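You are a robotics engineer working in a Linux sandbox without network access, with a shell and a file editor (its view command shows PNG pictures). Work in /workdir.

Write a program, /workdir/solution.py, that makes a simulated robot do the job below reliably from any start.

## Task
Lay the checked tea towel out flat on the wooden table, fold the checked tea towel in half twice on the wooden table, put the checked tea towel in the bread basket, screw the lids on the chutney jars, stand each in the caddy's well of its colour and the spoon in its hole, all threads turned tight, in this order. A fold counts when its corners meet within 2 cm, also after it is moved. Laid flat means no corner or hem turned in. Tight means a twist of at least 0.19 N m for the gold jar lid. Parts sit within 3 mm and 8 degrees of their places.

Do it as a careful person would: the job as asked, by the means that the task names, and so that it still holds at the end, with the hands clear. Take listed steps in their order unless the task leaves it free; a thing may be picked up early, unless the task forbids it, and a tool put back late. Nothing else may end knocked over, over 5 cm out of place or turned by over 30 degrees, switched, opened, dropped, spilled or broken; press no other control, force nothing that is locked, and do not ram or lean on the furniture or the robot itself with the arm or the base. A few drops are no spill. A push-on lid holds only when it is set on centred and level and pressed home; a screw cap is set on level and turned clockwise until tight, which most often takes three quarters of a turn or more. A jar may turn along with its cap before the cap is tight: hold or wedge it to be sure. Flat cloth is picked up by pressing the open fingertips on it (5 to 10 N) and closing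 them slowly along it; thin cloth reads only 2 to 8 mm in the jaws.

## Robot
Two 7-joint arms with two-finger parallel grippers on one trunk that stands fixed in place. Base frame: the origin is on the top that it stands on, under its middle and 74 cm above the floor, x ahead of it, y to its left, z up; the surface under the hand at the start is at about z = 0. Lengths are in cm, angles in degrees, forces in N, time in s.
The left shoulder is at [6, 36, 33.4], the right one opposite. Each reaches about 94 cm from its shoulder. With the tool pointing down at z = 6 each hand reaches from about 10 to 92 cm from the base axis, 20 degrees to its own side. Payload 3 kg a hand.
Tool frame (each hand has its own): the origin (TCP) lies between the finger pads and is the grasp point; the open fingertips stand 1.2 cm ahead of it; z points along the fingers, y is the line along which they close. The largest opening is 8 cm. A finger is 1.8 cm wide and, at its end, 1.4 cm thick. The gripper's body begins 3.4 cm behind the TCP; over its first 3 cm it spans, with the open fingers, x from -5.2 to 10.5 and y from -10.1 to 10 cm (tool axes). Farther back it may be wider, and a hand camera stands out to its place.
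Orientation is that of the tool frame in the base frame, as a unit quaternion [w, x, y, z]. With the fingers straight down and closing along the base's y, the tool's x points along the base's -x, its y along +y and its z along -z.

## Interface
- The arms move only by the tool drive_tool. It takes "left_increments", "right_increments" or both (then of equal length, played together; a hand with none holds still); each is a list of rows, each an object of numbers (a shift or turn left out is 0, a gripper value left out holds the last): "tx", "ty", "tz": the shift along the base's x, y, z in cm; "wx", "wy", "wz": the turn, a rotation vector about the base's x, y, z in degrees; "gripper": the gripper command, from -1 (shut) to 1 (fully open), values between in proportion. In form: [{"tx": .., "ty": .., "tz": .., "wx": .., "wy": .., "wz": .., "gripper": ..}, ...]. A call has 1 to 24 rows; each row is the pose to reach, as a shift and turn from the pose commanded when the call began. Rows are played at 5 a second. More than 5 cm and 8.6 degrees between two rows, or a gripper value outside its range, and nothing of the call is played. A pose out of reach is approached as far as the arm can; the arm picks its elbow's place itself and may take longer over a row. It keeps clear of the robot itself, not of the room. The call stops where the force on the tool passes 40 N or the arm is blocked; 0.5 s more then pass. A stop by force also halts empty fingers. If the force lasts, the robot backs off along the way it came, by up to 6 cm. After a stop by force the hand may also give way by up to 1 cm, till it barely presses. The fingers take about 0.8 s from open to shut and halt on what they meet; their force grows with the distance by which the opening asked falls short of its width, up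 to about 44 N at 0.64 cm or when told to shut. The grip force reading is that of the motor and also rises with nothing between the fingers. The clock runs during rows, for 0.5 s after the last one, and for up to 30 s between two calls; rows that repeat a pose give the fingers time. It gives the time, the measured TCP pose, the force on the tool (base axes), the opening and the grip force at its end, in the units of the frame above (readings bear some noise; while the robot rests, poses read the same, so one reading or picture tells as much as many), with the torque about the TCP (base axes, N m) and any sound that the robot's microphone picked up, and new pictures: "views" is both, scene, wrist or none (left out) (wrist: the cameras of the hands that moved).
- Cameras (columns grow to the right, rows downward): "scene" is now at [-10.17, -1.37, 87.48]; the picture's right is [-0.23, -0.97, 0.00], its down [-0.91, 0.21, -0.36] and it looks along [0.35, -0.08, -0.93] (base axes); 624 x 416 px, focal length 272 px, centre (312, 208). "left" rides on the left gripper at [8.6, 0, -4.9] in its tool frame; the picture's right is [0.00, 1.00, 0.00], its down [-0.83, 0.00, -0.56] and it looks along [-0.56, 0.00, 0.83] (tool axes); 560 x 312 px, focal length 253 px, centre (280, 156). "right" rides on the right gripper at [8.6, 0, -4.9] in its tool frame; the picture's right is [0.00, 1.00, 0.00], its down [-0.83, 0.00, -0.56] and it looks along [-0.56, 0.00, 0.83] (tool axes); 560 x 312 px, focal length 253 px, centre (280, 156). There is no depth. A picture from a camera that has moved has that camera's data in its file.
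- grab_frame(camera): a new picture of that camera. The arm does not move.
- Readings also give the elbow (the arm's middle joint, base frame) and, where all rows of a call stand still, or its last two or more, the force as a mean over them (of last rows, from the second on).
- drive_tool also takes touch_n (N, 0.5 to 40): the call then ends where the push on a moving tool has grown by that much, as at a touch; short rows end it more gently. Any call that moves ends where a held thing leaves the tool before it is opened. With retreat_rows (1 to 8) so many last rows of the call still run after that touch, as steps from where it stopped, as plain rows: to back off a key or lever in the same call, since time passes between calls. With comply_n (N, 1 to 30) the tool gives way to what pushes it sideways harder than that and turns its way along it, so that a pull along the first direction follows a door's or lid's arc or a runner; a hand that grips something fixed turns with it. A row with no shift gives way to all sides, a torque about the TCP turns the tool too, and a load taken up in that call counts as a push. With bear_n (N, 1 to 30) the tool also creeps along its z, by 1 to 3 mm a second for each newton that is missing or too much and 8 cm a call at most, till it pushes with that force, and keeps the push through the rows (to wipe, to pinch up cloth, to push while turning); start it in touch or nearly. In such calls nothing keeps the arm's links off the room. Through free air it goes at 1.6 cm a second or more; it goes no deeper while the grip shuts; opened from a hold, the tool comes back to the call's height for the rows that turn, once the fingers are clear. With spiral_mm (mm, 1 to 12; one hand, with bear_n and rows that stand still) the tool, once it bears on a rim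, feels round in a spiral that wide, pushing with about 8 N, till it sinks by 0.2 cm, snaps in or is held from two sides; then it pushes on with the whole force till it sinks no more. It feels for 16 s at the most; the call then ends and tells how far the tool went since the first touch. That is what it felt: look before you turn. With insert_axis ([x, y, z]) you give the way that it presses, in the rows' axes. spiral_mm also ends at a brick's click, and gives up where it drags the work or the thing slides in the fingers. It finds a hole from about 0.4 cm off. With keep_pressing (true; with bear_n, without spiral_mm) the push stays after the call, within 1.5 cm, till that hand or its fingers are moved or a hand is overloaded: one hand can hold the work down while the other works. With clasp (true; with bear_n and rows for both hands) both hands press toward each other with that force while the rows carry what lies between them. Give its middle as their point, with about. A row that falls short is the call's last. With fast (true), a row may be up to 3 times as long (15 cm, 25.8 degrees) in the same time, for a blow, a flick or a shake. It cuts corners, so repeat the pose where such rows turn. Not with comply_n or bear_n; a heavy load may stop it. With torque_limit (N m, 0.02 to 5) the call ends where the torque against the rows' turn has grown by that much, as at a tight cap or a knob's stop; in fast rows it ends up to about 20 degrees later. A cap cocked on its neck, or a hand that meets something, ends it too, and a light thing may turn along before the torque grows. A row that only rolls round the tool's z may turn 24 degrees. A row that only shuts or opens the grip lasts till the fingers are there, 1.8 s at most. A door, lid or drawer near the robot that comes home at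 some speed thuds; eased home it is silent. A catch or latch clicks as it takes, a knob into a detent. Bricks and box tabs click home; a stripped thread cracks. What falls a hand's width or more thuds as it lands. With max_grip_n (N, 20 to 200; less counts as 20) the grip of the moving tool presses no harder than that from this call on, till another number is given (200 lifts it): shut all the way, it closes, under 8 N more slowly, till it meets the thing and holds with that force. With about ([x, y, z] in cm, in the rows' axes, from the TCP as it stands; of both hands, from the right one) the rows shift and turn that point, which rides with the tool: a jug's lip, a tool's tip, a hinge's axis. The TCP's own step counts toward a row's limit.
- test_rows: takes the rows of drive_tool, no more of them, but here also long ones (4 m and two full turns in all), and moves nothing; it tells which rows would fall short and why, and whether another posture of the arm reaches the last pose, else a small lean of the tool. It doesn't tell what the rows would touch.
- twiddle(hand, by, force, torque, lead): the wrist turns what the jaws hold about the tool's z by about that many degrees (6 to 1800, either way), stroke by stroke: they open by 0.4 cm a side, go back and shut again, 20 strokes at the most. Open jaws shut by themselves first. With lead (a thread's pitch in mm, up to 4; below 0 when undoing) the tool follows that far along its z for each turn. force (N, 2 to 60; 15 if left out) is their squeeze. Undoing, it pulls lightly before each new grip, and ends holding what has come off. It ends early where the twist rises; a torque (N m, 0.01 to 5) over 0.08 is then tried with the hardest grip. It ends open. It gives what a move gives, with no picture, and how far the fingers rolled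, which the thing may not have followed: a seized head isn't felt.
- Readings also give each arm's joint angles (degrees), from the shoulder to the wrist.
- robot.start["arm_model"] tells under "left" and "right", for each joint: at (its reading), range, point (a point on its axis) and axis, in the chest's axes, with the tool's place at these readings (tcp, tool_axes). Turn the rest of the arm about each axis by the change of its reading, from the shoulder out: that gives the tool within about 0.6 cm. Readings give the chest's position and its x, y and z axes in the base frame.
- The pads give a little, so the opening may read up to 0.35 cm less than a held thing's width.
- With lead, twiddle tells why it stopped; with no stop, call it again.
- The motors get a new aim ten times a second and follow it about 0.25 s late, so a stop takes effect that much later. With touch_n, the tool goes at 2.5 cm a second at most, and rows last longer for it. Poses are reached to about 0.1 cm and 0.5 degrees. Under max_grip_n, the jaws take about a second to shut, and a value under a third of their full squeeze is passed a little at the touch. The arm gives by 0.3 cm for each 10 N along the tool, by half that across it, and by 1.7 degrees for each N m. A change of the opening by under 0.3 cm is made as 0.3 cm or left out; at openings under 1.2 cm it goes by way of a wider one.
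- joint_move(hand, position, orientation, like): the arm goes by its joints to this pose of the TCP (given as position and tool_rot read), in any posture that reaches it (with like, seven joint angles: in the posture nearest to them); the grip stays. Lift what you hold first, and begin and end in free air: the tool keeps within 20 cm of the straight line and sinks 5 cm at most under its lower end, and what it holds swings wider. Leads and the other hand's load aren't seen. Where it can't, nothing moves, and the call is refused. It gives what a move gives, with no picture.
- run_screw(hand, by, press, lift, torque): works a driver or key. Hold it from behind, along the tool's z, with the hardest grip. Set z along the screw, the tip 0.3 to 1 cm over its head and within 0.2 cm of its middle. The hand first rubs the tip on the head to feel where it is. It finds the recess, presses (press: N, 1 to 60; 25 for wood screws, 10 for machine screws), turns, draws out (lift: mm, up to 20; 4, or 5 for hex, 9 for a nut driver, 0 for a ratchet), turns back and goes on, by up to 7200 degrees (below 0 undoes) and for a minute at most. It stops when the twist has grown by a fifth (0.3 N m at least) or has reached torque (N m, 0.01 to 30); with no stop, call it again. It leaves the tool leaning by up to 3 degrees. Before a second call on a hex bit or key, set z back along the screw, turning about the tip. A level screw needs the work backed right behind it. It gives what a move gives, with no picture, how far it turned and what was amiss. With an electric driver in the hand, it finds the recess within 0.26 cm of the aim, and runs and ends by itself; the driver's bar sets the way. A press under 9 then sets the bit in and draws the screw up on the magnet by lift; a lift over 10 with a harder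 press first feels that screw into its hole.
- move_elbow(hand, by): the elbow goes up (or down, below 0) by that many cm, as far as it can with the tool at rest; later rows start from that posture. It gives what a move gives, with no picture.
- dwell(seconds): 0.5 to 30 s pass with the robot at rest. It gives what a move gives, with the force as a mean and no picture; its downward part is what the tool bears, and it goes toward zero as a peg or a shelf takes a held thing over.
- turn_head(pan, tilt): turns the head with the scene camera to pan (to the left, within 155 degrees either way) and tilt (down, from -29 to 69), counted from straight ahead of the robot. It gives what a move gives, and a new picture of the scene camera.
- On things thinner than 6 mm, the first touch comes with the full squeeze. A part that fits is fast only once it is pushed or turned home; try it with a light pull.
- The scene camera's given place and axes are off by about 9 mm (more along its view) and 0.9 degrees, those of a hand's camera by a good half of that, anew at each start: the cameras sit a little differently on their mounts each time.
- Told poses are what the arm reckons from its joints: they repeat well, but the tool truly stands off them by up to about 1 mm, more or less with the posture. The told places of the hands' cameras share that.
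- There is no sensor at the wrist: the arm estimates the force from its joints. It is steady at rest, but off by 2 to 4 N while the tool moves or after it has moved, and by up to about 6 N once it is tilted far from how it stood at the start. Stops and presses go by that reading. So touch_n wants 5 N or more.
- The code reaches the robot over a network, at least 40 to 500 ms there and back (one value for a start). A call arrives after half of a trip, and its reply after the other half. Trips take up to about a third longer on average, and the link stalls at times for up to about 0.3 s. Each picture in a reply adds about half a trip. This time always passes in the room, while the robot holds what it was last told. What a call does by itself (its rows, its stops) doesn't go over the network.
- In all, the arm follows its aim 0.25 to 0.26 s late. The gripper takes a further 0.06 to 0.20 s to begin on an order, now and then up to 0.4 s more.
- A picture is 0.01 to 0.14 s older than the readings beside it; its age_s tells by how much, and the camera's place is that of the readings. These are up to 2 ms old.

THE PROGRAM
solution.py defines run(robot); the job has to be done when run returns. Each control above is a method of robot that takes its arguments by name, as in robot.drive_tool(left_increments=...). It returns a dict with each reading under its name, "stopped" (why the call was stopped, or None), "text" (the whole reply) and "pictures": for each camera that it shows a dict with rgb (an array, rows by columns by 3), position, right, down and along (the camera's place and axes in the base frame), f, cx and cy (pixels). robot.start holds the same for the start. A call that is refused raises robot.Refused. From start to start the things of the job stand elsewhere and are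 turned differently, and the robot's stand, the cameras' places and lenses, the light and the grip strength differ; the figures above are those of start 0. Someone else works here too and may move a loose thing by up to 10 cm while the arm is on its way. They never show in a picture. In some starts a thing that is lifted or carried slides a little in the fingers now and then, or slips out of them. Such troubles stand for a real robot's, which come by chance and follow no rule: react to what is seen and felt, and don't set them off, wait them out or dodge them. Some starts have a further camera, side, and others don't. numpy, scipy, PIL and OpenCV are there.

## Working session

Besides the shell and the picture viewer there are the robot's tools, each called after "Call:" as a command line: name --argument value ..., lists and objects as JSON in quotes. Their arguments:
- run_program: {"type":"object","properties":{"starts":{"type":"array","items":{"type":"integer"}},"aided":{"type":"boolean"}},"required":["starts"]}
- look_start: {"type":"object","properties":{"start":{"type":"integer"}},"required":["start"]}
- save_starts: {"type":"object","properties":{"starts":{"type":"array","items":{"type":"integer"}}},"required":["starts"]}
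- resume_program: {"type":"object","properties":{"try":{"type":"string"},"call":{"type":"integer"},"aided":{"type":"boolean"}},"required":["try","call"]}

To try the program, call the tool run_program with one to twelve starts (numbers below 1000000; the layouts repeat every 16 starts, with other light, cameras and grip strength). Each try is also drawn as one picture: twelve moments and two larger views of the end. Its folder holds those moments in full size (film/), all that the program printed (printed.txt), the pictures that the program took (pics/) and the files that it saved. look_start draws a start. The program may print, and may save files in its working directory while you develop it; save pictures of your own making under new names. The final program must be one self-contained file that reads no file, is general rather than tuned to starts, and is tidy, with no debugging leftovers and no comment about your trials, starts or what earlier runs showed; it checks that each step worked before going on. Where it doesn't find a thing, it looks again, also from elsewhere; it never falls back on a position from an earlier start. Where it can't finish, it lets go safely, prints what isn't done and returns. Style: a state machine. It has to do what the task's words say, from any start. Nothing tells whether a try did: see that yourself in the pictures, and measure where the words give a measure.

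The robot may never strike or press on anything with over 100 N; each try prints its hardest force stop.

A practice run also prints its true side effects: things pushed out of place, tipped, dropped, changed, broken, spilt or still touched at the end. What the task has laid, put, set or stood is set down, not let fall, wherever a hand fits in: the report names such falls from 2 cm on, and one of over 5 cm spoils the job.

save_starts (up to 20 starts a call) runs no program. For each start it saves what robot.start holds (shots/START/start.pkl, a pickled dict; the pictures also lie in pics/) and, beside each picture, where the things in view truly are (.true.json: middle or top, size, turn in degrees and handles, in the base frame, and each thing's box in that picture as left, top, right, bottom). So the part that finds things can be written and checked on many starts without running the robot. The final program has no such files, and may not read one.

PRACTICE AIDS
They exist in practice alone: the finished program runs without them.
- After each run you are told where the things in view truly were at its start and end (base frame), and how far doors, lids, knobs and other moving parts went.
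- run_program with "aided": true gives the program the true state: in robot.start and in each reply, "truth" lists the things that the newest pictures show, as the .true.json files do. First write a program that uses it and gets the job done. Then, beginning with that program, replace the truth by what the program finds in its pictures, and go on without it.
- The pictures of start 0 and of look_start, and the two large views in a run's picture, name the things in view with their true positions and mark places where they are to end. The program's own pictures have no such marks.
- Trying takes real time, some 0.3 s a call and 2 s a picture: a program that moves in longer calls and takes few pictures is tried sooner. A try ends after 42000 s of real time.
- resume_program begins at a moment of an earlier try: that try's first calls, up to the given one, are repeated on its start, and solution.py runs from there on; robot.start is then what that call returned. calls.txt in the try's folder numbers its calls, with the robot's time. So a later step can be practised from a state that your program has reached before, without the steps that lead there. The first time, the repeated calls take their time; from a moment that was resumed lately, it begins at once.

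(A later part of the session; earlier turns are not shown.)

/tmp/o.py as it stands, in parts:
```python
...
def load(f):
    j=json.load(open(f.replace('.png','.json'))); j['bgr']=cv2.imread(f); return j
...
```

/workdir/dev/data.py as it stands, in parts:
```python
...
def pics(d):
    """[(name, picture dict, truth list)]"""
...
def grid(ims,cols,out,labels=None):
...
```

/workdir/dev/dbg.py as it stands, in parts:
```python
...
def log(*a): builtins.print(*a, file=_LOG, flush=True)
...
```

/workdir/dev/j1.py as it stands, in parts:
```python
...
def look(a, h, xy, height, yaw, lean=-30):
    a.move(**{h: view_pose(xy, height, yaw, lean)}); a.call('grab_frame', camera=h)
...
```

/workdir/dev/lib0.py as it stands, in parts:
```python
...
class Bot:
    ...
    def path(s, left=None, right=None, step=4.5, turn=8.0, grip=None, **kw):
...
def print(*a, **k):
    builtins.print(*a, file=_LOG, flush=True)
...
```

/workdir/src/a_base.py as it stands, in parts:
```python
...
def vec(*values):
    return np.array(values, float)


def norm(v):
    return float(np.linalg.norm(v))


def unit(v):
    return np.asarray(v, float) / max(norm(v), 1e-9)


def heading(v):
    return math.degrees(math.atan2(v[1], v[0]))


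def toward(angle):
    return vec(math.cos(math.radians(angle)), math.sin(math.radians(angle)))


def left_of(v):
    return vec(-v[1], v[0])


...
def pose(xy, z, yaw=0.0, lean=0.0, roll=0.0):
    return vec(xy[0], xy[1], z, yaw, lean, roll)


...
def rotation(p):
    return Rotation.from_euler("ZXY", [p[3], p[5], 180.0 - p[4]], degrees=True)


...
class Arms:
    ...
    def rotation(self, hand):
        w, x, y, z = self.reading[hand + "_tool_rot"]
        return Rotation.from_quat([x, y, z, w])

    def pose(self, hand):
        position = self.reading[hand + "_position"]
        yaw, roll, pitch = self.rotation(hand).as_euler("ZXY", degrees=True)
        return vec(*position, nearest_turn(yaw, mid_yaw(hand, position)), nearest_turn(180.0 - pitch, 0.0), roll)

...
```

```bash
cd /workdir
cat > src/b_view.py <<'E'


# ---------------------------------------------------------------- pictures

CAMERA_MOUNT = vec(8.6, 0.0, -4.9)


def view_pose(xy, height, yaw, lean=-30.0):
    """The hand's pose that puts its camera at this height straight over xy."""
    p = pose(xy, height, yaw, lean)
    p[:3] -= rotation(p).apply(CAMERA_MOUNT)
    return p


class Lens:
    """What has been learnt about one camera: how it sits on its mount, and how it sees the table's colour."""

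    def __init__(self):
        self.mount = np.zeros(6)
        self.wood = None


class View:
    """One picture with the place and axes of its camera."""

    def __init__(self, picture, lens):
        self.lens = lens
        self.rgb = np.asarray(picture["rgb"], np.float32)
        self.f, self.centre = picture["f"], vec(picture["cx"], picture["cy"]) - 0.5
        self.told_position = np.array(picture["position"], float)
        self.told_axes = Rotation.from_matrix(np.array([picture["right"], picture["down"], picture["along"]]).T)
        if lens.wood is None:
            lens.wood = np.median(log_chroma(self.rgb).reshape(-1, 2), axis=0)

    @property
    def position(self):
        return self.told_position + self.told_axes.apply(self.lens.mount[:3])

    @property
    def axes(self):
        return (self.told_axes * Rotation.from_rotvec(self.lens.mount[3:], degrees=True)).as_matrix()

    def project(self, points):
        local = (points - self.position) @ self.axes
        return self.centre + self.f * local[..., :2] / np.maximum(local[..., 2:], 1e-3)

    def ground(self, pixels, z):
        """Where the rays of these pixels meet the level z."""
        slopes = (np.asarray(pixels, float) - self.centre) / self.f
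        rays = np.concatenate([slopes, np.ones_like(slopes[..., :1])], axis=-1) @ self.axes.T
        return self.position[:2] + rays[..., :2] * (z - self.position[2]) / rays[..., 2:]

    def sample(self, xy, z):
        """The colours at a grid of places; NaN outside the picture."""
        pixels = self.project(with_height(xy, z)).astype(np.float32)
        return cv2.remap(self.rgb, np.clip(pixels, -9, 9999), None, cv2.INTER_LINEAR, borderValue=(np.nan,) * 3)

    def tint(self, rgb):
        """Redness and yellowness of colours, counted from the table's."""
        chroma = log_chroma(rgb) - self.lens.wood
        return chroma[..., 0], chroma[..., 1]


def with_height(xy, z):
    xy = np.asarray(xy, float)
    return np.concatenate([xy, np.broadcast_to(np.asarray(z, float), xy.shape[:-1])[..., None]], axis=-1)


def log_chroma(rgb):
    logs = np.log(rgb + 6.0)
    return logs[..., :2] - logs[..., 1:]


class Grid:
    """A map of part of the table; rows run along y and columns along x."""

    def __init__(self, low, high, cell):
        self.low, self.cell = np.array(low, float), cell
        self.xy = np.stack(np.meshgrid(*(np.arange(a, b, cell) for a, b in zip(low, high))), axis=-1)

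    def disc(self, radius):
        n = round(radius / self.cell)
        return (np.hypot(*np.mgrid[-n:n + 1, -n:n + 1]) <= radius / self.cell).astype(np.uint8)

    def mean_over(self, image, radius):
        disc = self.disc(radius).astype(np.float32)
        return cv2.filter2D(image.astype(np.float32), -1, disc / disc.sum(), borderType=cv2.BORDER_CONSTANT)

    def at(self, image, xy):
        """The image's values at these places; zero off the map."""
        cells = (np.asarray(xy, float) - self.low) / self.cell
        return ndimage.map_coordinates(image.astype(np.float32), [cells[..., 1], cells[..., 0]], order=1)
E
cat > dev/env.py <<'E'
import sys,glob; sys.path.insert(0,'/workdir/dev')
from data import pics,grid
for _f in sorted(glob.glob('/workdir/src/[a-y]_*.py')): exec(compile(open(_f).read(),_f,'exec'))
np.set_printoptions(precision=2,suppress=True,linewidth=200)
def tt(T,name): return [t for t in T if name in t['name'] and 'centre' in t]
E
python3 - <<'E'
exec(open('/workdir/dev/env.py').read())
for d in ['050_start100','050_start101','050_start104','050_start105','050_start106','046_start2','046_start13']:
    P=pics('/workdir/runs/'+d)
    for i in (0,4):
        n,j,T=P[i]; v=View(j,Lens()); s=d[9:]+' '+n[4]+str(v.lens.wood)
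        C=vec(*tt(T,'caddy')[0]['centre'][:2]); cy=tt(T,'caddy')[0]['yaw']
        off=np.random.RandomState(0).uniform(-1,1,(8,8,2))
        G=tt(T,'cilantro')[0]['centre']; R=tt(T,'tomato')[0]['centre']; L=tt(T,'lid')[0]['centre']
        for tag,p,z in (('gw',C-3.73*toward(cy+90),.6),('rw',C+3.73*toward(cy+90),.6),('gj',G[:2],4),('rj',R[:2],4),('lid',L[:2],1.8),('cad',C-2.5*toward(cy),2.4)):
            a,b=v.tint(v.sample(p+off*.8,z)); s+=f' {tag} {np.nanmedian(a):.2f},{np.nanmedian(b):.2f}'
        a,b=v.tint(cv2.GaussianBlur(v.sample(Grid((32,-10),(45,10),.15).xy,0),(0,0),1)); s+=f' wood {np.nanpercentile(a,[1,99])}{np.nanpercentile(b,[1,99])}'
        print(s)
E
```

```text
100 r[0.37 0.39] gw -0.46,-0.06 rw 0.30,-0.29 gj -0.52,0.33 rj 0.66,-0.13 lid 0.00,0.53 cad -0.06,-0.17 wood [-0.06  0.07][-0.05  0.07]
100 l[0.37 0.36] gw -0.45,-0.04 rw 0.38,-0.25 gj -0.52,0.38 rj 0.68,-0.07 lid 0.01,0.54 cad -0.03,-0.12 wood [-0.19  0.1 ][-0.21  0.08]
101 r[0.33 0.38] gw -0.45,0.00 rw 0.30,-0.28 gj -0.54,0.34 rj 0.66,-0.10 lid -0.02,0.51 cad -0.06,-0.13 wood [-0.05  0.04][-0.09  0.04]
101 l[0.33 0.36] gw -0.45,-0.02 rw 0.26,-0.28 gj -0.55,0.43 rj 0.73,-0.03 lid -0.02,0.53 cad -0.05,-0.12 wood [-0.16  0.05][-0.19  0.05]
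104 r[0.31 0.31] gw -0.47,0.07 rw 0.34,-0.25 gj -0.59,0.49 rj 0.72,-0.06 lid 0.00,0.55 cad -0.06,-0.11 wood [-0.04  0.06][-0.03  0.07]
104 l[0.38 0.37] gw -0.47,0.09 rw 0.41,-0.23 gj -0.57,0.48 rj 0.69,-0.05 lid 0.00,0.54 cad -0.05,-0.10 wood [-0.21  0.06][-0.28  0.07]
105 r[0.33 0.33] gw -0.50,-0.01 rw 0.30,-0.31 gj -0.53,0.29 rj 0.65,-0.11 lid -0.08,0.45 cad -0.08,-0.18 wood [-0.05  0.04][-0.07  0.03]
105 l[0.31 0.32] gw -0.48,-0.02 rw 0.27,-0.30 gj -0.54,0.35 rj 0.68,-0.08 lid -0.04,0.49 cad -0.08,-0.18 wood [-0.17  0.06][-0.19  0.05]
106 r[0.36 0.37] gw -0.48,-0.05 rw 0.31,-0.29 gj -0.55,0.33 rj 0.63,-0.14 lid -0.01,0.54 cad -0.09,-0.18 wood [-0.06  0.05][-0.15  0.08]
106 l[0.33 0.35] gw -0.46,-0.07 rw 0.34,-0.28 gj -0.52,0.33 rj 0.60,-0.15 lid -0.10,0.44 cad -0.07,-0.16 wood [-0.13  0.1 ][-0.2   0.12]
2 r[0.32 0.37] gw -0.48,0.03 rw 0.33,-0.27 gj -0.54,0.42 rj 0.68,-0.10 lid -0.04,0.49 cad -0.06,-0.15 wood [-0.06  0.06][-0.04  0.04]
2 l[0.3  0.35] gw -0.47,0.03 rw 0.39,-0.26 gj -0.56,0.48 rj 0.65,-0.10 lid -0.01,0.51 cad -0.07,-0.15 wood [-0.21  0.08][-0.25  0.06]
13 r[0.3  0.33] gw -0.47,0.04 rw 0.34,-0.27 gj -0.56,0.42 rj 0.69,-0.08 lid -0.02,0.54 cad -0.06,-0.12 wood [-0.06  0.04][-0.12  0.02]
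13 l[0.31 0.33] gw -0.46,0.02 rw 0.32,-0.26 gj -0.58,0.55 rj 0.67,-0.09 lid -0.01,0.52 cad -0.06,-0.10 wood [-0.05  0.04][-0.09  0.02]
```

```bash
cd /workdir; cat > src/c_parts.py <<'E'


# ---------------------------------------------------------------- finding the jars, lids and caddy

COLOURS = ("green", "red")
LID_RADIUS, LID_HEIGHT = 2.7, 1.4
TRAY_FLOOR = 0.4
JAR_HEIGHT, CLOSED_JAR_HEIGHT = 5.2, 5.6
CHUTNEY_RADIUS, CHUTNEY_LEVEL = 2.0, 4.0
CADDY_TOP, WELL_FLOOR = 2.4, 0.6
WELL_RADIUS, WELL_OFFSET = 2.875, 3.73
HOLE_RADIUS, HOLE_OFFSET = 0.65, 2.92


def colour_mask(view, rgb, colour):
    red, yellow = view.tint(rgb)
    with np.errstate(invalid="ignore"):
        if colour == "green":
            return (red < -0.25) & (yellow - red > 0.25)
        if colour == "red":
            return (red > 0.1) & (red - yellow > 0.33)
        return (red > -0.25) & (red < 0.35) & (yellow > 0.24)


def find_discs(view, colour, z, radius, near, reach):
    """Rough middles of the round patches of one colour at the level z, the nearest first."""
    grid = Grid(near - reach - 2 * radius, near + reach + 2 * radius, 0.15)
    mask = colour_mask(view, view.sample(grid.xy, z), colour)
    filled = grid.mean_over(mask, radius)
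    score = filled - 0.8 * grid.mean_over(mask, 1.5 * radius)
    peaks = (score == cv2.dilate(score, grid.disc(radius))) & (filled > 0.6) & (score > 0.15)
    discs = []
    for xy in sorted(grid.xy[peaks], key=lambda xy: norm(xy - near)):
        if norm(xy - near) <= reach and all(norm(xy - other) > radius for other in discs):
            discs.append(xy)
    return discs


def fit_circle(view, guess, radius, top, contrast, bottom=None, reach=0.6):
    """Fits the outline of an upright round thing; returns its middle, its radius and how well it fits.

    `contrast` turns colours into a value that rises from the thing outward. On the side toward the
    camera the outline of a solid thing is its lower edge, at `bottom`.
    """
    step = 0.04
    angles = np.radians(np.arange(0, 360, 5))
    out = np.c_[np.cos(angles), np.sin(angles)]
    offsets = np.arange(-reach - 0.5, reach + 0.5, step)
    offsets = offsets[offsets > -radius]
    facing = (guess + radius * out - view.position[:2]) @ out.T
    levels = np.where(np.diag(facing) > 0, top, top if bottom is None else bottom)
    colours = view.sample(guess + (radius + offsets)[None, :, None] * out[:, None], levels[:, None])
    rise = np.nan_to_num(ndimage.gaussian_filter1d(contrast(colours), (1.6), axis=1, order=1))
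    rise = ndimage.gaussian_filter1d(rise, 0.7, axis=0, mode="wrap")
    rise /= max(np.percentile(rise.max(axis=1), 60), 1e-6)

    design = np.c_[out, np.ones(len(out))]
    shifts = np.arange(-reach, reach + 0.01, 0.06)
    trials = np.array(list(itertools.product(shifts, shifts, radius * np.linspace(-0.06, 0.06, 7))))
    columns = np.clip(np.rint((trials @ design.T - offsets[0]) / step).astype(int), 0, len(offsets) - 1)
    fit = trials[np.clip(rise, -1, 1)[np.arange(len(out)), columns].sum(axis=1).argmax()]
    for _ in range(4):
        weights = np.clip(rise, 0, None) ** 2 * np.exp(-((offsets - (design @ fit)[:, None]) / 0.12) ** 2)
        strength = np.clip(np.sqrt(weights.max(axis=1)), 0, 1)
        edges = weights @ offsets / np.maximum(weights.sum(axis=1), 1e-9)
        fit = np.linalg.lstsq(design * strength[:, None], edges * strength, rcond=None)[0]
    return guess + fit[:2], radius + fit[2], float(np.mean(strength > 0.35))


def blueness(rgb):
    return rgb[..., 2] / np.nanmean(rgb)


def not_gold(rgb):
    return (rgb[..., 2] + 8) / (rgb[..., 1] + 8)


def not_coloured(rgb):
    return rgb.min(axis=-1) / (rgb.max(axis=-1) + 8)


class Caddy:
    """Where the caddy stands, from the middles of its two wells."""

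    def __init__(self, green, red):
        self.centre = (green + red) / 2
        self.along = unit(red - green)
        self.yaw = heading(self.along) - 90
        self.wells = {"green": self.centre - WELL_OFFSET * self.along, "red": self.centre + WELL_OFFSET * self.along}
        self.hole = self.centre + HOLE_OFFSET * toward(self.yaw)


def find_well(view, floor):
    """The middle of the well whose coloured floor is seen at this place."""
    middle, _, fit = fit_circle(view, floor, WELL_RADIUS, CADDY_TOP, blueness, reach=0.7)
    return middle if fit > 0.5 else None


def find_empty_wells(view, near, reach):
    """The middles of the green and the red well, told from the two jars by the dark hole beside them."""
    floors = [find_discs(view, colour, WELL_FLOOR, 2.1, near, reach + WELL_OFFSET) for colour in COLOURS]
    for pair in itertools.product(*floors):
        if abs(norm(pair[1] - pair[0]) - 2 * WELL_OFFSET) > 1.0:
            continue
        wells = [find_well(view, floor) for floor in pair]
        if all(well is not None for well in wells) and shows_hole(view, Caddy(*wells).hole):
            return wells
    return None


def shows_hole(view, xy):
    ring = np.array([[toward(angle) for angle in range(0, 360, 30)]])
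    inner, outer = (view.sample(xy + r * ring, CADDY_TOP) for r in (0.2, 0.85))
    red, yellow = view.tint(np.median(outer, axis=1))
    return np.median(inner) < 0.7 * np.median(outer) and red[0] > -0.2 and yellow[0] < 0.1


def calibrate(lens, sightings):
    """Finds how a camera sits on its mount, from pictures of the two wells; returns the misfit left."""
    pixels = [view.project(with_height(wells, CADDY_TOP)) for view, wells in sightings]

    def misfit(unknowns):
        lens.mount = unknowns[:6]
        ends = unknowns[6:8] + WELL_OFFSET * np.outer([-1, 1], toward(unknowns[8]))
        errors = [view.ground(seen, CADDY_TOP) - ends for (view, _), seen in zip(sightings, pixels)]
        return np.r_[np.ravel(errors) / 0.04, lens.mount / 0.5]

    first = Caddy(*sightings[0][1])
    errors = misfit(least_squares(misfit, np.r_[lens.mount, first.centre, first.yaw + 90], loss="soft_l1").x)
    return 0.04 * np.abs(errors[:-6]).max()
E
cat > dev/v1.py <<'E'
exec(open('/workdir/dev/env.py').read())
import pickle
LENS={}
for d in ['050_start100','050_start101','050_start102','050_start104','050_start105','050_start106','046_start2','046_start13','049_start4']:
    P=pics('/workdir/runs/'+d)
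    for h in ('right','left'):
        lens=Lens(); S=[]
        Q=[p for p in P[:9] if h in p[0]]
        for n,j,T in Q:
            v=View(j,lens); w=find_empty_wells(v,vec(22,4),15)
            if w is not None: S.append((v,np.array(w)))
        e=calibrate(lens,S); LENS[d,h]=(lens.mount,lens.wood)
        t=tt(Q[0][2],'caddy')[0]; C=vec(*t['centre'][:2])
        print(d[9:],h[0],len(S),'/',len(Q),'res %.2f'%e,lens.mount,[str(Caddy(*find_empty_wells(v,C,5)).centre-C) for v,_ in S], '%.1f'%(Caddy(*find_empty_wells(S[1][0],C,5)).yaw-t['yaw']))
pickle.dump(LENS,open('/tmp/lens.pkl','wb'))
E
python3 dev/v1.py
```

```text
100 r 4 / 4 res 0.05 [-0.71 -0.09 -0.96 -0.14 -0.31 -1.26] ['[ 0.   -0.03]', '[ 0.06 -0.06]', '[-0.03 -0.03]', '[-0.02 -0.02]'] 1.0
100 l 5 / 5 res 0.11 [ 0.67 -0.1  -0.48  0.07 -0.11 -0.44] ['[-0.02 -0.1 ]', '[-0.03 -0.07]', '[-0.06 -0.06]', '[ 0.02 -0.08]', '[-0.05 -0.08]'] 0.1
101 r 3 / 4 res 0.02 [-0.32  0.05 -1.17  0.04 -0.19 -0.08] ['[ 0.01 -0.09]', '[ 0.04 -0.09]', '[ 0.04 -0.1 ]'] -0.2
101 l 5 / 5 res 0.08 [ 0.43 -0.28  0.28  0.11  0.55 -0.57] ['[ 0.05 -0.09]', '[ 0.09 -0.09]', '[ 0.05 -0.03]', '[ 0.1  -0.09]', '[ 0.1  -0.14]'] 0.3
102 r 3 / 4 res 0.04 [ 0.06  0.4  -0.09 -0.37  0.03  0.09] ['[ 0.09 -0.12]', '[ 0.09 -0.11]', '[ 0.08 -0.11]'] -0.6
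102 l 5 / 5 res 0.07 [ 0.12 -0.    0.72 -0.45  0.48  0.07] ['[ 0.03 -0.08]', '[ 0.04 -0.09]', '[-0.02 -0.1 ]', '[ 0.04 -0.08]', '[ 0.01 -0.14]'] -0.2
104 r 4 / 4 res 0.09 [-0.6   0.23 -0.09  0.35  0.3  -0.66] ['[ 0.06 -0.07]', '[ 0.05 -0.07]', '[-0.01 -0.08]', '[ 0.05 -0.07]'] 0.3
104 l 5 / 5 res 0.06 [ 0.03  0.25 -0.77 -0.15  0.03 -0.39] ['[ 0.11 -0.09]', '[ 0.11 -0.06]', '[ 0.09 -0.  ]', '[ 0.13 -0.06]', '[0.1 0. ]'] 0.0
105 r 3 / 4 res 0.03 [ 0.27 -0.52  0.31 -0.53  0.41  0.21] ['[ 0.06 -0.12]', '[ 0.03 -0.12]', '[ 0.05 -0.13]'] -0.6
105 l 5 / 5 res 0.10 [ 0.13  0.24 -0.21 -0.14  0.17  0.55] ['[-0.02 -0.08]', '[-0.   -0.06]', '[-0.06  0.  ]', '[ 0.04 -0.09]', '[ 0.01 -0.04]'] -1.0
106 r 3 / 4 res 0.03 [ 0.19  0.61 -0.24 -0.17 -0.02 -0.05] ['[-0.03  0.04]', '[-0.04  0.05]', '[-0.04  0.04]'] 0.1
106 l 5 / 5 res 0.08 [-0.09  0.33  1.05 -0.05  0.44 -0.45] ['[0.02 0.01]', '[0.03 0.02]', '[-0.04  0.02]', '[0.02 0.02]', '[ 0.01 -0.01]'] 0.4
2 r 4 / 4 res 0.06 [-0.29 -0.21  0.06  0.18  0.39  0.08] ['[ 0.25 -0.17]', '[ 0.25 -0.18]', '[ 0.25 -0.22]', '[ 0.27 -0.17]'] -0.1
2 l 5 / 5 res 0.13 [ 0.09  0.03 -0.57 -0.43 -0.16  0.36] ['[ 0.04 -0.1 ]', '[ 0.06 -0.08]', '[ 0.01 -0.  ]', '[ 0.11 -0.09]', '[ 0.14 -0.05]'] -0.0
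13 r 3 / 4 res 0.03 [ 0.4  -0.05  0.64  0.09  0.63  0.31] ['[ 0.   -0.17]', '[-0.01 -0.18]', '[-0.01 -0.19]'] 0.5
13 l 5 / 5 res 0.09 [ 0.09 -0.63  1.54 -0.01  0.16 -0.16] ['[ 0.05 -0.15]', '[ 0.06 -0.14]', '[-0.   -0.12]', '[ 0.06 -0.14]', '[ 0.1  -0.13]'] -0.1
4 r 4 / 4 res 0.07 [ 0.07 -0.43 -1.42  0.51  0.09 -0.3 ] ['[0.   0.05]', '[0.05 0.01]', '[-0.04  0.01]', '[-0.01  0.04]'] 0.1
4 l 5 / 5 res 0.07 [ 0.29 -0.42 -1.1  -0.31  0.28 -0.96] ['[-0.07 -0.03]', '[-0.03  0.01]', '[-0.09  0.01]', '[-0.08 -0.01]', '[-0.04 -0.03]'] 0.1
```

```bash
cd /workdir; cat > dev/v2.py <<'E'
exec(open('/workdir/dev/env.py').read())
import pickle
LENS=pickle.load(open('/tmp/lens.pkl','rb'))
def views(d):
    for n,j,T in pics('/workdir/runs/'+d):
        l=Lens(); l.mount,l.wood=LENS[d,n[4:]]; yield n,View(j,l),T
if __name__=='__main__':
  R={}
  for d in ['050_start100','050_start101','050_start104','050_start105','050_start106']:
    for n,v,T in views(d):
        if not T: continue
        lids=[vec(*t['centre']) for t in tt(T,'lid')]
        for t in tt(T,'jar'):
            c=vec(*t['centre']); 
            if t['tilt']>1 or c[2]>5.6: continue
            if 'lid' in t['name']: kind='lid%.1f'%c[2]; col='gold'; z=c[2]+.7; r=2.7; f=not_gold; bot=z-1.4
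            elif any(norm(l[:2]-c[:2])<1 for l in lids) or c[2]>3.1: continue
            else: kind='jar'; col='green' if 'cil' in t['name'] else 'red'; z=CHUTNEY_LEVEL; r=CHUTNEY_RADIUS; f=not_coloured; bot=None
            px=v.project(with_height(c[:2],z))
            if not (45<px[0]<515 and 45<px[1]<215): continue
            D=find_discs(v,col,z,r,c[:2],2)
            ob=(c[:2]-v.position[:2])/(v.position[2]-z)
            if not D: print('miss',d,n,kind,px); continue
            m,rr,q=fit_circle(v,D[0],r,z,f,bot)
            R.setdefault((kind,norm(ob)>.2),[]).append([*(m-c[:2]),(m-c[:2])@unit(ob),norm(ob),rr,q,v.position[2]-z])
  for k in sorted(R):
    a=np.array(R[k]); print(k,len(a),'mean',a.mean(0),'sd',a.std(0),'max',np.abs(a[:,:2]-a[:,:2].mean(0)).max().round(2),'minq',a[:,5].min().round(2))
E
python3 dev/v2.py
```

```text
('jar', False) 15 mean [-0.01  0.    0.05  0.07  2.38  0.85 19.29] sd [0.11 0.1  0.11 0.06 0.06 0.16 1.36] max 0.31 minq 0.57
('jar', True) 88 mean [ 0.18  0.27  0.45  0.45  2.24  0.88 23.52] sd [0.33 0.29 0.3  0.2  0.06 0.16 6.71] max 1.08 minq 0.25
('lid1.1', True) 105 mean [-0.09 -0.03  0.06  0.53  2.65  0.98 24.43] sd [0.11 0.1  0.1  0.21 0.04 0.03 7.46] max 0.38 minq 0.85
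('lid5.3', False) 20 mean [-0.05 -0.06  0.    0.04  2.72  1.   15.42] sd [0.05 0.06 0.05 0.01 0.03 0.   1.13] max 0.13 minq 1.0
('lid5.3', True) 25 mean [ 0.1  -0.06  0.08  0.63  2.71  0.95 15.61] sd [0.13 0.06 0.14 0.2  0.04 0.08 2.77] max 0.27 minq 0.74
('lid5.5', False) 8 mean [-0.05 -0.04 -0.08  0.17  2.79  0.97 21.11] sd [0.08 0.06 0.05 0.02 0.04 0.07 2.06] max 0.14 minq 0.78
('lid5.5', True) 35 mean [-0.02 -0.04  0.    0.27  2.77  0.97 14.57] sd [0.06 0.07 0.07 0.05 0.04 0.05 2.4 ] max 0.14 minq 0.78
('lid5.6', False) 10 mean [-0.06 -0.08  0.02  0.04  2.73  1.   14.14] sd [0.09 0.05 0.09 0.01 0.03 0.   0.55] max 0.15 minq 1.0
```

```bash
cd /workdir; cat > /tmp/v.py <<'E'
__name__='x'
exec(open('/workdir/dev/v2.py').read())
ims=[];L=[]
for d in ['050_start100','050_start101','050_start104','050_start106']:
    k=0
    for n,v,T in views(d):
        if not T or 'left' in n or int(n[:3])<50: continue
        lids=[vec(*t['centre']) for t in tt(T,'lid')]
        for t in tt(T,'chutney jar'):
            c=vec(*t['centre'])
            if any(norm(l[:2]-c[:2])<1 for l in lids) or c[2]>3.1: continue
            ob=(c[:2]-v.position[:2])/(v.position[2]-5)
            if norm(ob)<.15 or (k<3 and .35<norm(ob)<.6):
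                g=Grid(c[:2]-4,c[:2]+4,.032); im=np.nan_to_num(v.sample(g.xy,4.9)); im=im*110/np.median(im)*.8
                ims.append(im); L.append(d[9:]+' '+n[:3]+str(ob)); k+=1
    ims=ims[:len(ims)//5*5] if len(ims)%5 and False else ims
grid(ims[:15],5,'/tmp/m.png',L)
E
python3 /tmp/v.py
```

```text
/tmp/v.py:14: RuntimeWarning: divide by zero encountered in divide
  g=Grid(c[:2]-4,c[:2]+4,.032); im=np.nan_to_num(v.sample(g.xy,4.9)); im=im*110/np.median(im)*.8
/tmp/v.py:14: RuntimeWarning: invalid value encountered in divide
  g=Grid(c[:2]-4,c[:2]+4,.032); im=np.nan_to_num(v.sample(g.xy,4.9)); im=im*110/np.median(im)*.8
/workdir/dev/data.py:22: RuntimeWarning: invalid value encountered in cast
  i=np.ascontiguousarray(np.clip(i,0,255).astype(np.uint8)[...,::-1])
```

View /tmp/m.png

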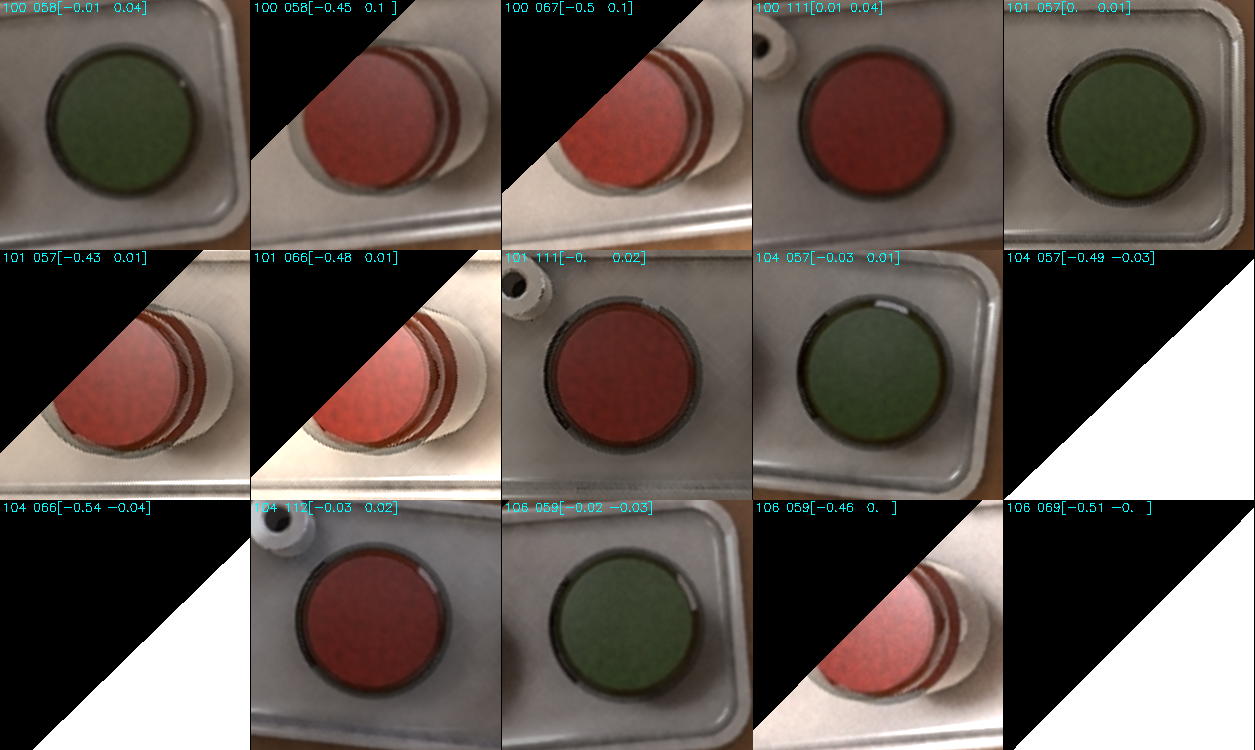

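```bash
cd /workdir; python3 - <<'E'
s=open('src/c_parts.py').read()
s=s.replace("CHUTNEY_RADIUS, CHUTNEY_LEVEL = 2.0, 4.0","CHUTNEY_RADIUS, CHUTNEY_LEVEL = 2.15, 5.0")
s=s.replace("    return rgb.min(axis=-1) / (rgb.max(axis=-1) + 8)","    return rgb.min(axis=-1) - rgb.max(axis=-1)")
open('src/c_parts.py','w').write(s)
E
python3 dev/v2.py | head -2; sed -i 's/2.15, 5.0/2.15, 4.7/' src/c_parts.py;  python3 dev/v2.py | head -2
```

```text
('jar', False) 15 mean [-0.03 -0.08 -0.04  0.08  2.21  0.99 18.29] sd [0.07 0.09 0.07 0.06 0.04 0.03 1.36] max 0.14 minq 0.92
('jar', True) 87 mean [-0.01  0.02  0.03  0.47  2.1   0.88 22.23] sd [0.14 0.13 0.15 0.22 0.06 0.14 6.73] max 0.59 minq 0.35
('jar', False) 15 mean [-0.03 -0.07 -0.02  0.07  2.24  0.99 18.59] sd [0.07 0.1  0.07 0.06 0.04 0.03 1.36] max 0.17 minq 0.92
('jar', True) 88 mean [ 0.08  0.11  0.2   0.47  2.12  0.89 22.82] sd [0.18 0.19 0.18 0.21 0.06 0.13 6.71] max 0.92 minq 0.42
```

```bash
cd /workdir; sed -i 's/2.15, 4.7/2.15, 5.0/' src/c_parts.py
grep -h "stroke z" runs/050_start10[0456]/log.txt | cut -c1-100 | head -12; cat > /tmp/v.py <<'E'
__name__='x'
exec(open('/workdir/dev/v2.py').read())
ims=[];L=[]
for d in ['050_start100','050_start104','050_start106']:
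    V=list(views(d))
    for i in (0,4,8,-3,-1):
        n,v,T=V[i]; c=vec(*tt(T,'spoon')[0]['centre'])
        g=Grid(c[:2]-4,c[:2]+4,.032); im=np.nan_to_num(v.sample(g.xy,2.6)); ims.append(im); L.append(d[9:]+' '+n)
        if i in (0,8,-1):
            col=v.sample(np.tile(c[:2],(1,6,1)),np.linspace(3.5,8,6)[None]); print(n,np.mean(v.tint(col),axis=2).ravel(),col.mean((0,1)))
grid(ims[:15],5,'/tmp/m.png',L)
E
python3 /tmp/v.py
```

```text
  stroke z [7.54 7.34] [-0.07 -0.13] [0.01 0.3 ] [-3.3  3.4 26. ] -0.05
  stroke z [7.54 7.34 7.33 7.28] [-0.06 -0.23] [0.15 0.21] [-0.4 -1.3 30.8] -0.02
  stroke z [7.55 7.34] [ 0.03 -0.11] [0.11 0.28] [-2.3  2.  28.7] -0.02
  stroke z [7.55 7.34 7.33 7.28] [-0.09 -0.2 ] [0.16 0.27] [ 2.9 -1.9 32.8] 0.09
  stroke z [7.47 7.24] [-0.03 -0.17] [0.04 0.49] [-3.5  1.8 27.7] -0.18
  stroke z [7.47 7.24 7.25 7.17] [-0.16 -0.17] [0.16 0.35] [-1.  -1.7 32.3] 0.11
  stroke z [7.47 7.24] [ 0.11 -0.12] [0.17 0.39] [-3.   1.2 31.1] -0.03
  stroke z [7.47 7.24 7.27 7.16] [-0.14 -0.11] [0.06 0.3 ] [ 3.   0.4 32.6] 0.04
  stroke z [7.44 7.25] [-0.1  -0.23] [0.08 0.05] [-2.8 -3.7 29.2] -0.07
  stroke z [7.44 7.25 7.21 7.18] [-0.1  -0.17] [0.32 0.2 ] [-0.7 -1.5 31. ] 0.25
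  stroke z [7.46 7.28] [-0.11 -0.15] [-0.06  0.19] [-2.6 -6.4 29.4] 0.05
  stroke z [7.46 7.28 7.21 7.17] [-0.02 -0.19] [0.24 0.24] [ 3.3 -1.5 29.9] 0.17
005_right [-0.12 -0.02] [193.15 149.68 101.78]
029_left [-0.08  0.06] [180.86 133.76  85.32]
197_left [-0.01  0.19] [120.8   83.83  47.07]
005_right [-0.15 -0.05] [147.28 124.8   94.5 ]
029_left [-0.13 -0.04] [183.97 143.36 101.59]
201_left [-0.17 -0.05] [215.92 174.77 125.69]
005_right [-0.07  0.02] [152.38 112.77  74.64]
029_left [-0.04  0.07] [118.94  87.97  55.65]
201_left [-0.04  0.11] [98.87 72.47 43.52]
```

View /tmp/m.png

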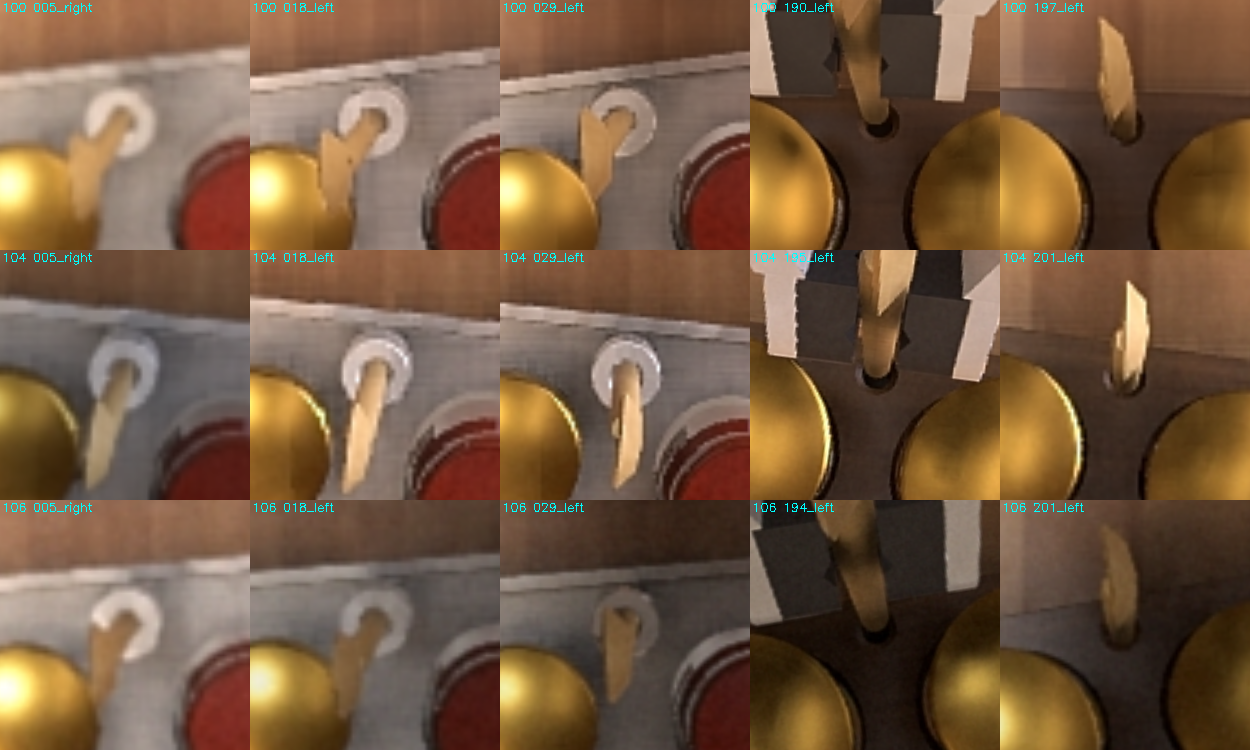

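```bash
cd /workdir; cat >> src/c_parts.py <<'E'


def fit_lid(view, guess, top):
    """The middle of a lid whose top lies at this level, or None."""
    middle, radius, fit = fit_circle(view, guess, LID_RADIUS, top, not_gold, top - LID_HEIGHT)
    return middle if fit > 0.6 and abs(radius / LID_RADIUS - 1) < 0.07 else None


def find_lid(view, near, top, reach=2.0):
    middles = (fit_lid(view, guess, top) for guess in find_discs(view, "gold", top - 0.3, LID_RADIUS, near, reach))
    return next((middle for middle in middles if middle is not None), None)


def find_lids(view, near, reach):
    """All lids around a place, as (middle, level of the top); the level follows from how large they look."""
    lids = {}
    for level in (TRAY_FLOOR + LID_HEIGHT, CADDY_TOP + LID_HEIGHT, TRAY_FLOOR + CLOSED_JAR_HEIGHT):
        for guess in find_discs(view, "gold", level - 0.3, LID_RADIUS, near, reach):
            middle, radius, fit = fit_circle(view, guess, LID_RADIUS, level, not_gold, level - LID_HEIGHT)
            misfit, pixel = abs(radius / LID_RADIUS - 1), view.project(with_height(middle, level))
            twin = next((key for key in lids if norm(pixel - key) < 12), tuple(pixel))
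            if fit > 0.6 and misfit < lids.get(twin, (0.07,))[0]:
                lids[twin] = (misfit, middle, level)
    return [(middle, level) for _, middle, level in lids.values()]


def find_open_jar(view, colour, near, reach, caddy):
    """The middle of an open jar, from the chutney in its mouth, or None."""
    well = view.ground(view.project(with_height(caddy.wells[colour], WELL_FLOOR)), CHUTNEY_LEVEL)
    for guess in find_discs(view, colour, CHUTNEY_LEVEL, CHUTNEY_RADIUS, near, reach):
        middle, radius, fit = fit_circle(view, guess, CHUTNEY_RADIUS, CHUTNEY_LEVEL, not_coloured)
        if fit > 0.45 and 1.95 < radius < 2.4 and norm(middle - well) > 2.0:
            return middle
    return None


def tanness(view, xy, z):
    return np.clip((view.tint(view.sample(xy, z))[1] + 0.27) / 0.22, 0, 1)


def find_spoon(view, near, reach):
    """The foot of the spoon: a tan stem that rises out of the holder's grey ring. None if it isn't seen."""
    grid = Grid(near - reach - 1, near + reach + 1, 0.08)
    tan = cv2.GaussianBlur(np.nan_to_num(tanness(view, grid.xy, HOLDER_TOP), nan=0.5), (0, 0), 1.0)
    away = grid.xy - view.position[:2]
    away /= np.linalg.norm(away, axis=2, keepdims=True) + 1e-6

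    def around(radius, angles):
        turns = [np.array([toward(angle), left_of(toward(angle))]) for angle in angles]
        return np.array([grid.at(tan, grid.xy + radius * away @ turn) for turn in turns])

    ring = around(0.75, range(75, 286, 30))
    stem = np.concatenate([around(0.28, range(0, 360, 60)), around(0.8, [0])])
    score = stem.mean(axis=0) - ring.mean(axis=0) - 0.5 * ring.max(axis=0)
    score[np.linalg.norm(grid.xy - near, axis=2) > reach] = 0
    best = np.unravel_index(score.argmax(), score.shape)
    return grid.xy[best] if score[best] > 0.35 else None


def find_hole(view, near, top):
    """The middle of a narrow dark hole close to this place, or None."""
    middle, radius, fit = fit_circle(view, near, 0.47, top, blueness, reach=0.36)
    return middle if fit > 0.6 and 0.33 < radius < 0.7 else None


def spoon_stands(view, foot):
    """Tells whether a tan stem rises straight up from this place."""
    side = left_of(unit(foot - view.position[:2]))
    heights = np.linspace(CADDY_TOP + 0.8, CADDY_TOP + 3.5, 8)[None]
    stem, *beside = (np.nanmedian(view.tint(view.sample(np.tile(foot + d * side, (1, 8, 1)), heights))[1])
                     for d in (0.0, -0.75, 0.75))
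    return stem > max(beside) + 0.05
E
sed -i 's/^HOLE_RADIUS, HOLE_OFFSET = 0.65, 2.92/HOLE_OFFSET = 2.92\nHOLDER_TOP, SPOON_TOP = 2.6, 12.3/' src/c_parts.py
cat > /tmp/v.py <<'E'
__name__='x'
exec(open('/workdir/dev/v2.py').read())
import time
for d in ['050_start100','050_start101','050_start104','050_start105','050_start106']:
    V=list(views(d)); s=''
    for i in (0,4,8,9):
        n,v,T=V[i]; c=vec(*tt(T,'spoon')[0]['centre'][:2]); t0=time.time(); f=find_spoon(v,vec(22,12),15); s+=f' {None if f is None else f-c}'
    print(d,s,round(time.time()-t0,2))
    n,v,T=V[0]; print('  lids',[(str(m),z) for m,z in find_lids(v,vec(22,10),25)],[t['centre'] for t in tt(T,'lid')])
    cad=Caddy(*find_empty_wells(v,vec(22,4),15)); print('  jars',[find_open_jar(v,k,vec(22,10),25,cad)-tt(T,nm)[0]['centre'][:2] for k,nm in zip(COLOURS,('cil','toma'))])
    s=''
    for n,v,T in V[12:]:
        px=v.project(with_height(c,2.6))
        if 20<px[0]<540 and 20<px[1]<200 and 'right' in n:
            f=find_hole(v,c,2.6); s+=f' {None if f is None else f-c}'
    print('  holder',s)
    for i in (-4,-1):
        n,v,T=V[i]; t=tt(T,'caddy')[0]; h=vec(*t['centre'][:2])+2.92*toward(t['yaw']); f=find_hole(v,h,2.3)
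        print('  ',n,None if f is None else f-h,spoon_stands(v,h),[(str(m),z) for m,z in find_lids(v,vec(22,10),25)])
E
python3 /tmp/v.py
```

```text
050_start100  [-0.24 -0.04] [-0.16 -0.04] [-0.16 -0.12] [-0.08 -0.2 ] 0.09
  lids [('[15.06 18.97]', 1.7999999999999998), ('[ 7.24 19.91]', 1.7999999999999998)] [[15.3, 19.1, 1.1], [7.6, 20.1, 1.1]]
  jars [array([-0.09,  0.05]), array([-0.1,  0. ])]
  holder  [-0.07 -0.2 ] [ 0.18 -0.04] [-0.13 -0.25] [-0.07 -0.06] [0.11 0.01] [ 0.29 -0.02] [ 0.15 -0.03] [0.1  0.07] [0.14 0.38] [0.13 0.09]
   187_right [ 0.15 -0.12] True [('[19.97  2.72]', 6.0), ('[27.45  2.92]', 6.0)]
   197_left [ 0.14 -0.03] True [('[19.89  2.7 ]', 6.0), ('[27.37  2.83]', 6.0)]
050_start101  [-0.04  0.02] [-0.12  0.02] [ 0.2  -0.46] [-0.04 -0.06] 0.08
  lids [('[15.49 17.54]', 1.7999999999999998), ('[ 7.62 17.58]', 1.7999999999999998)] [[15.5, 17.5, 1.1], [7.7, 17.5, 1.1]]
  jars [array([ 0.15, -0.03]), array([0.05, 0.02])]
  holder  [-0.08 -0.06] [ 0.08 -0.1 ] [-0.18 -0.01] [-0.13  0.02] [-0.22  0.04] [-0.06 -0.1 ] [-0.25  0.02] [-0.19  0.11] [-0.14  0.06]
   182_right None True [('[10.91  7.99]', 1.7999999999999998)]
   195_left [ 0.05 -0.03] True [('[16.32  3.78]', 6.0), ('[22.91  0.23]', 6.0)]
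050_start104  [-0.14  0.14] [-0.06  0.06] [0.02 0.14] [ 0.02 -0.02] 0.08
  lids [('[15.58 20.08]', 1.7999999999999998), ('[ 7.74 19.27]', 1.7999999999999998)] [[15.7, 20.1, 1.1], [8.0, 19.3, 1.1]]
  jars [array([-0.09, -0.02]), array([-0.07, -0.01])]
  holder  [-0.05 -0.12] [ 0.09 -0.  ] [-0.06 -0.19] [ 0.01 -0.  ] [-0.06 -0.12] [ 0.1  -0.12]
   191_right [ 0.15 -0.1 ] True [('[26.52  2.85]', 6.0), ('[19.22  1.74]', 6.0)]
   201_left None True [('[26.49  2.91]', 6.0), ('[19.31  1.83]', 6.0)]
050_start105  [0.04 0.1 ] [0.04 0.02] [-0.12 -0.22] [-0.04 -0.06] 0.09
  lids [('[15.54 17.57]', 1.7999999999999998), ('[ 7.63 17.62]', 1.7999999999999998)] [[15.5, 17.5, 1.1], [7.7, 17.5, 1.1]]
  jars [array([0.35, 0.03]), array([0.18, 0.1 ])]
  holder  [-0.01 -0.17] [ 0.23 -0.19] [-0.26 -0.24] [-0.  -0.1] [-0.02 -0.16] [-0.  -0.3] None [ 0.   -0.06]
   193_right [ 0.13 -0.28] True [('[23.59  0.93]', 6.0)]
   203_left [ 0.27 -0.04] True [('[16.55  3.53]', 6.0), ('[23.45  0.98]', 6.0)]
050_start106  [-0.1   0.06] [-0.1   0.06] [-0.1  -0.18] [-0.02 -0.1 ] 0.08
  lids [('[15.63 18.02]', 1.7999999999999998), ('[ 7.83 18.71]', 1.7999999999999998)] [[15.7, 18.0, 1.1], [8.0, 18.6, 1.1]]
  jars [array([ 0.01, -0.  ]), array([-0.02,  0.1 ])]
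  holder  [-0.1  -0.11] [ 0.06 -0.09] [-0.09 -0.13] [-0.04 -0.01] [-0.09  0.01] [-0.03 -0.08] [-0.04  0.2 ] [-0.04  0.18] [-0.1  0.1] [-0.04  0.2 ]
   191_right [-0.06 -0.  ] True [('[20.35  4.41]', 6.0), ('[27.68  3.08]', 6.0)]
   201_left [0.17 0.24] True [('[20.39  4.4 ]', 6.0), ('[27.74  3.06]', 6.0)]
```

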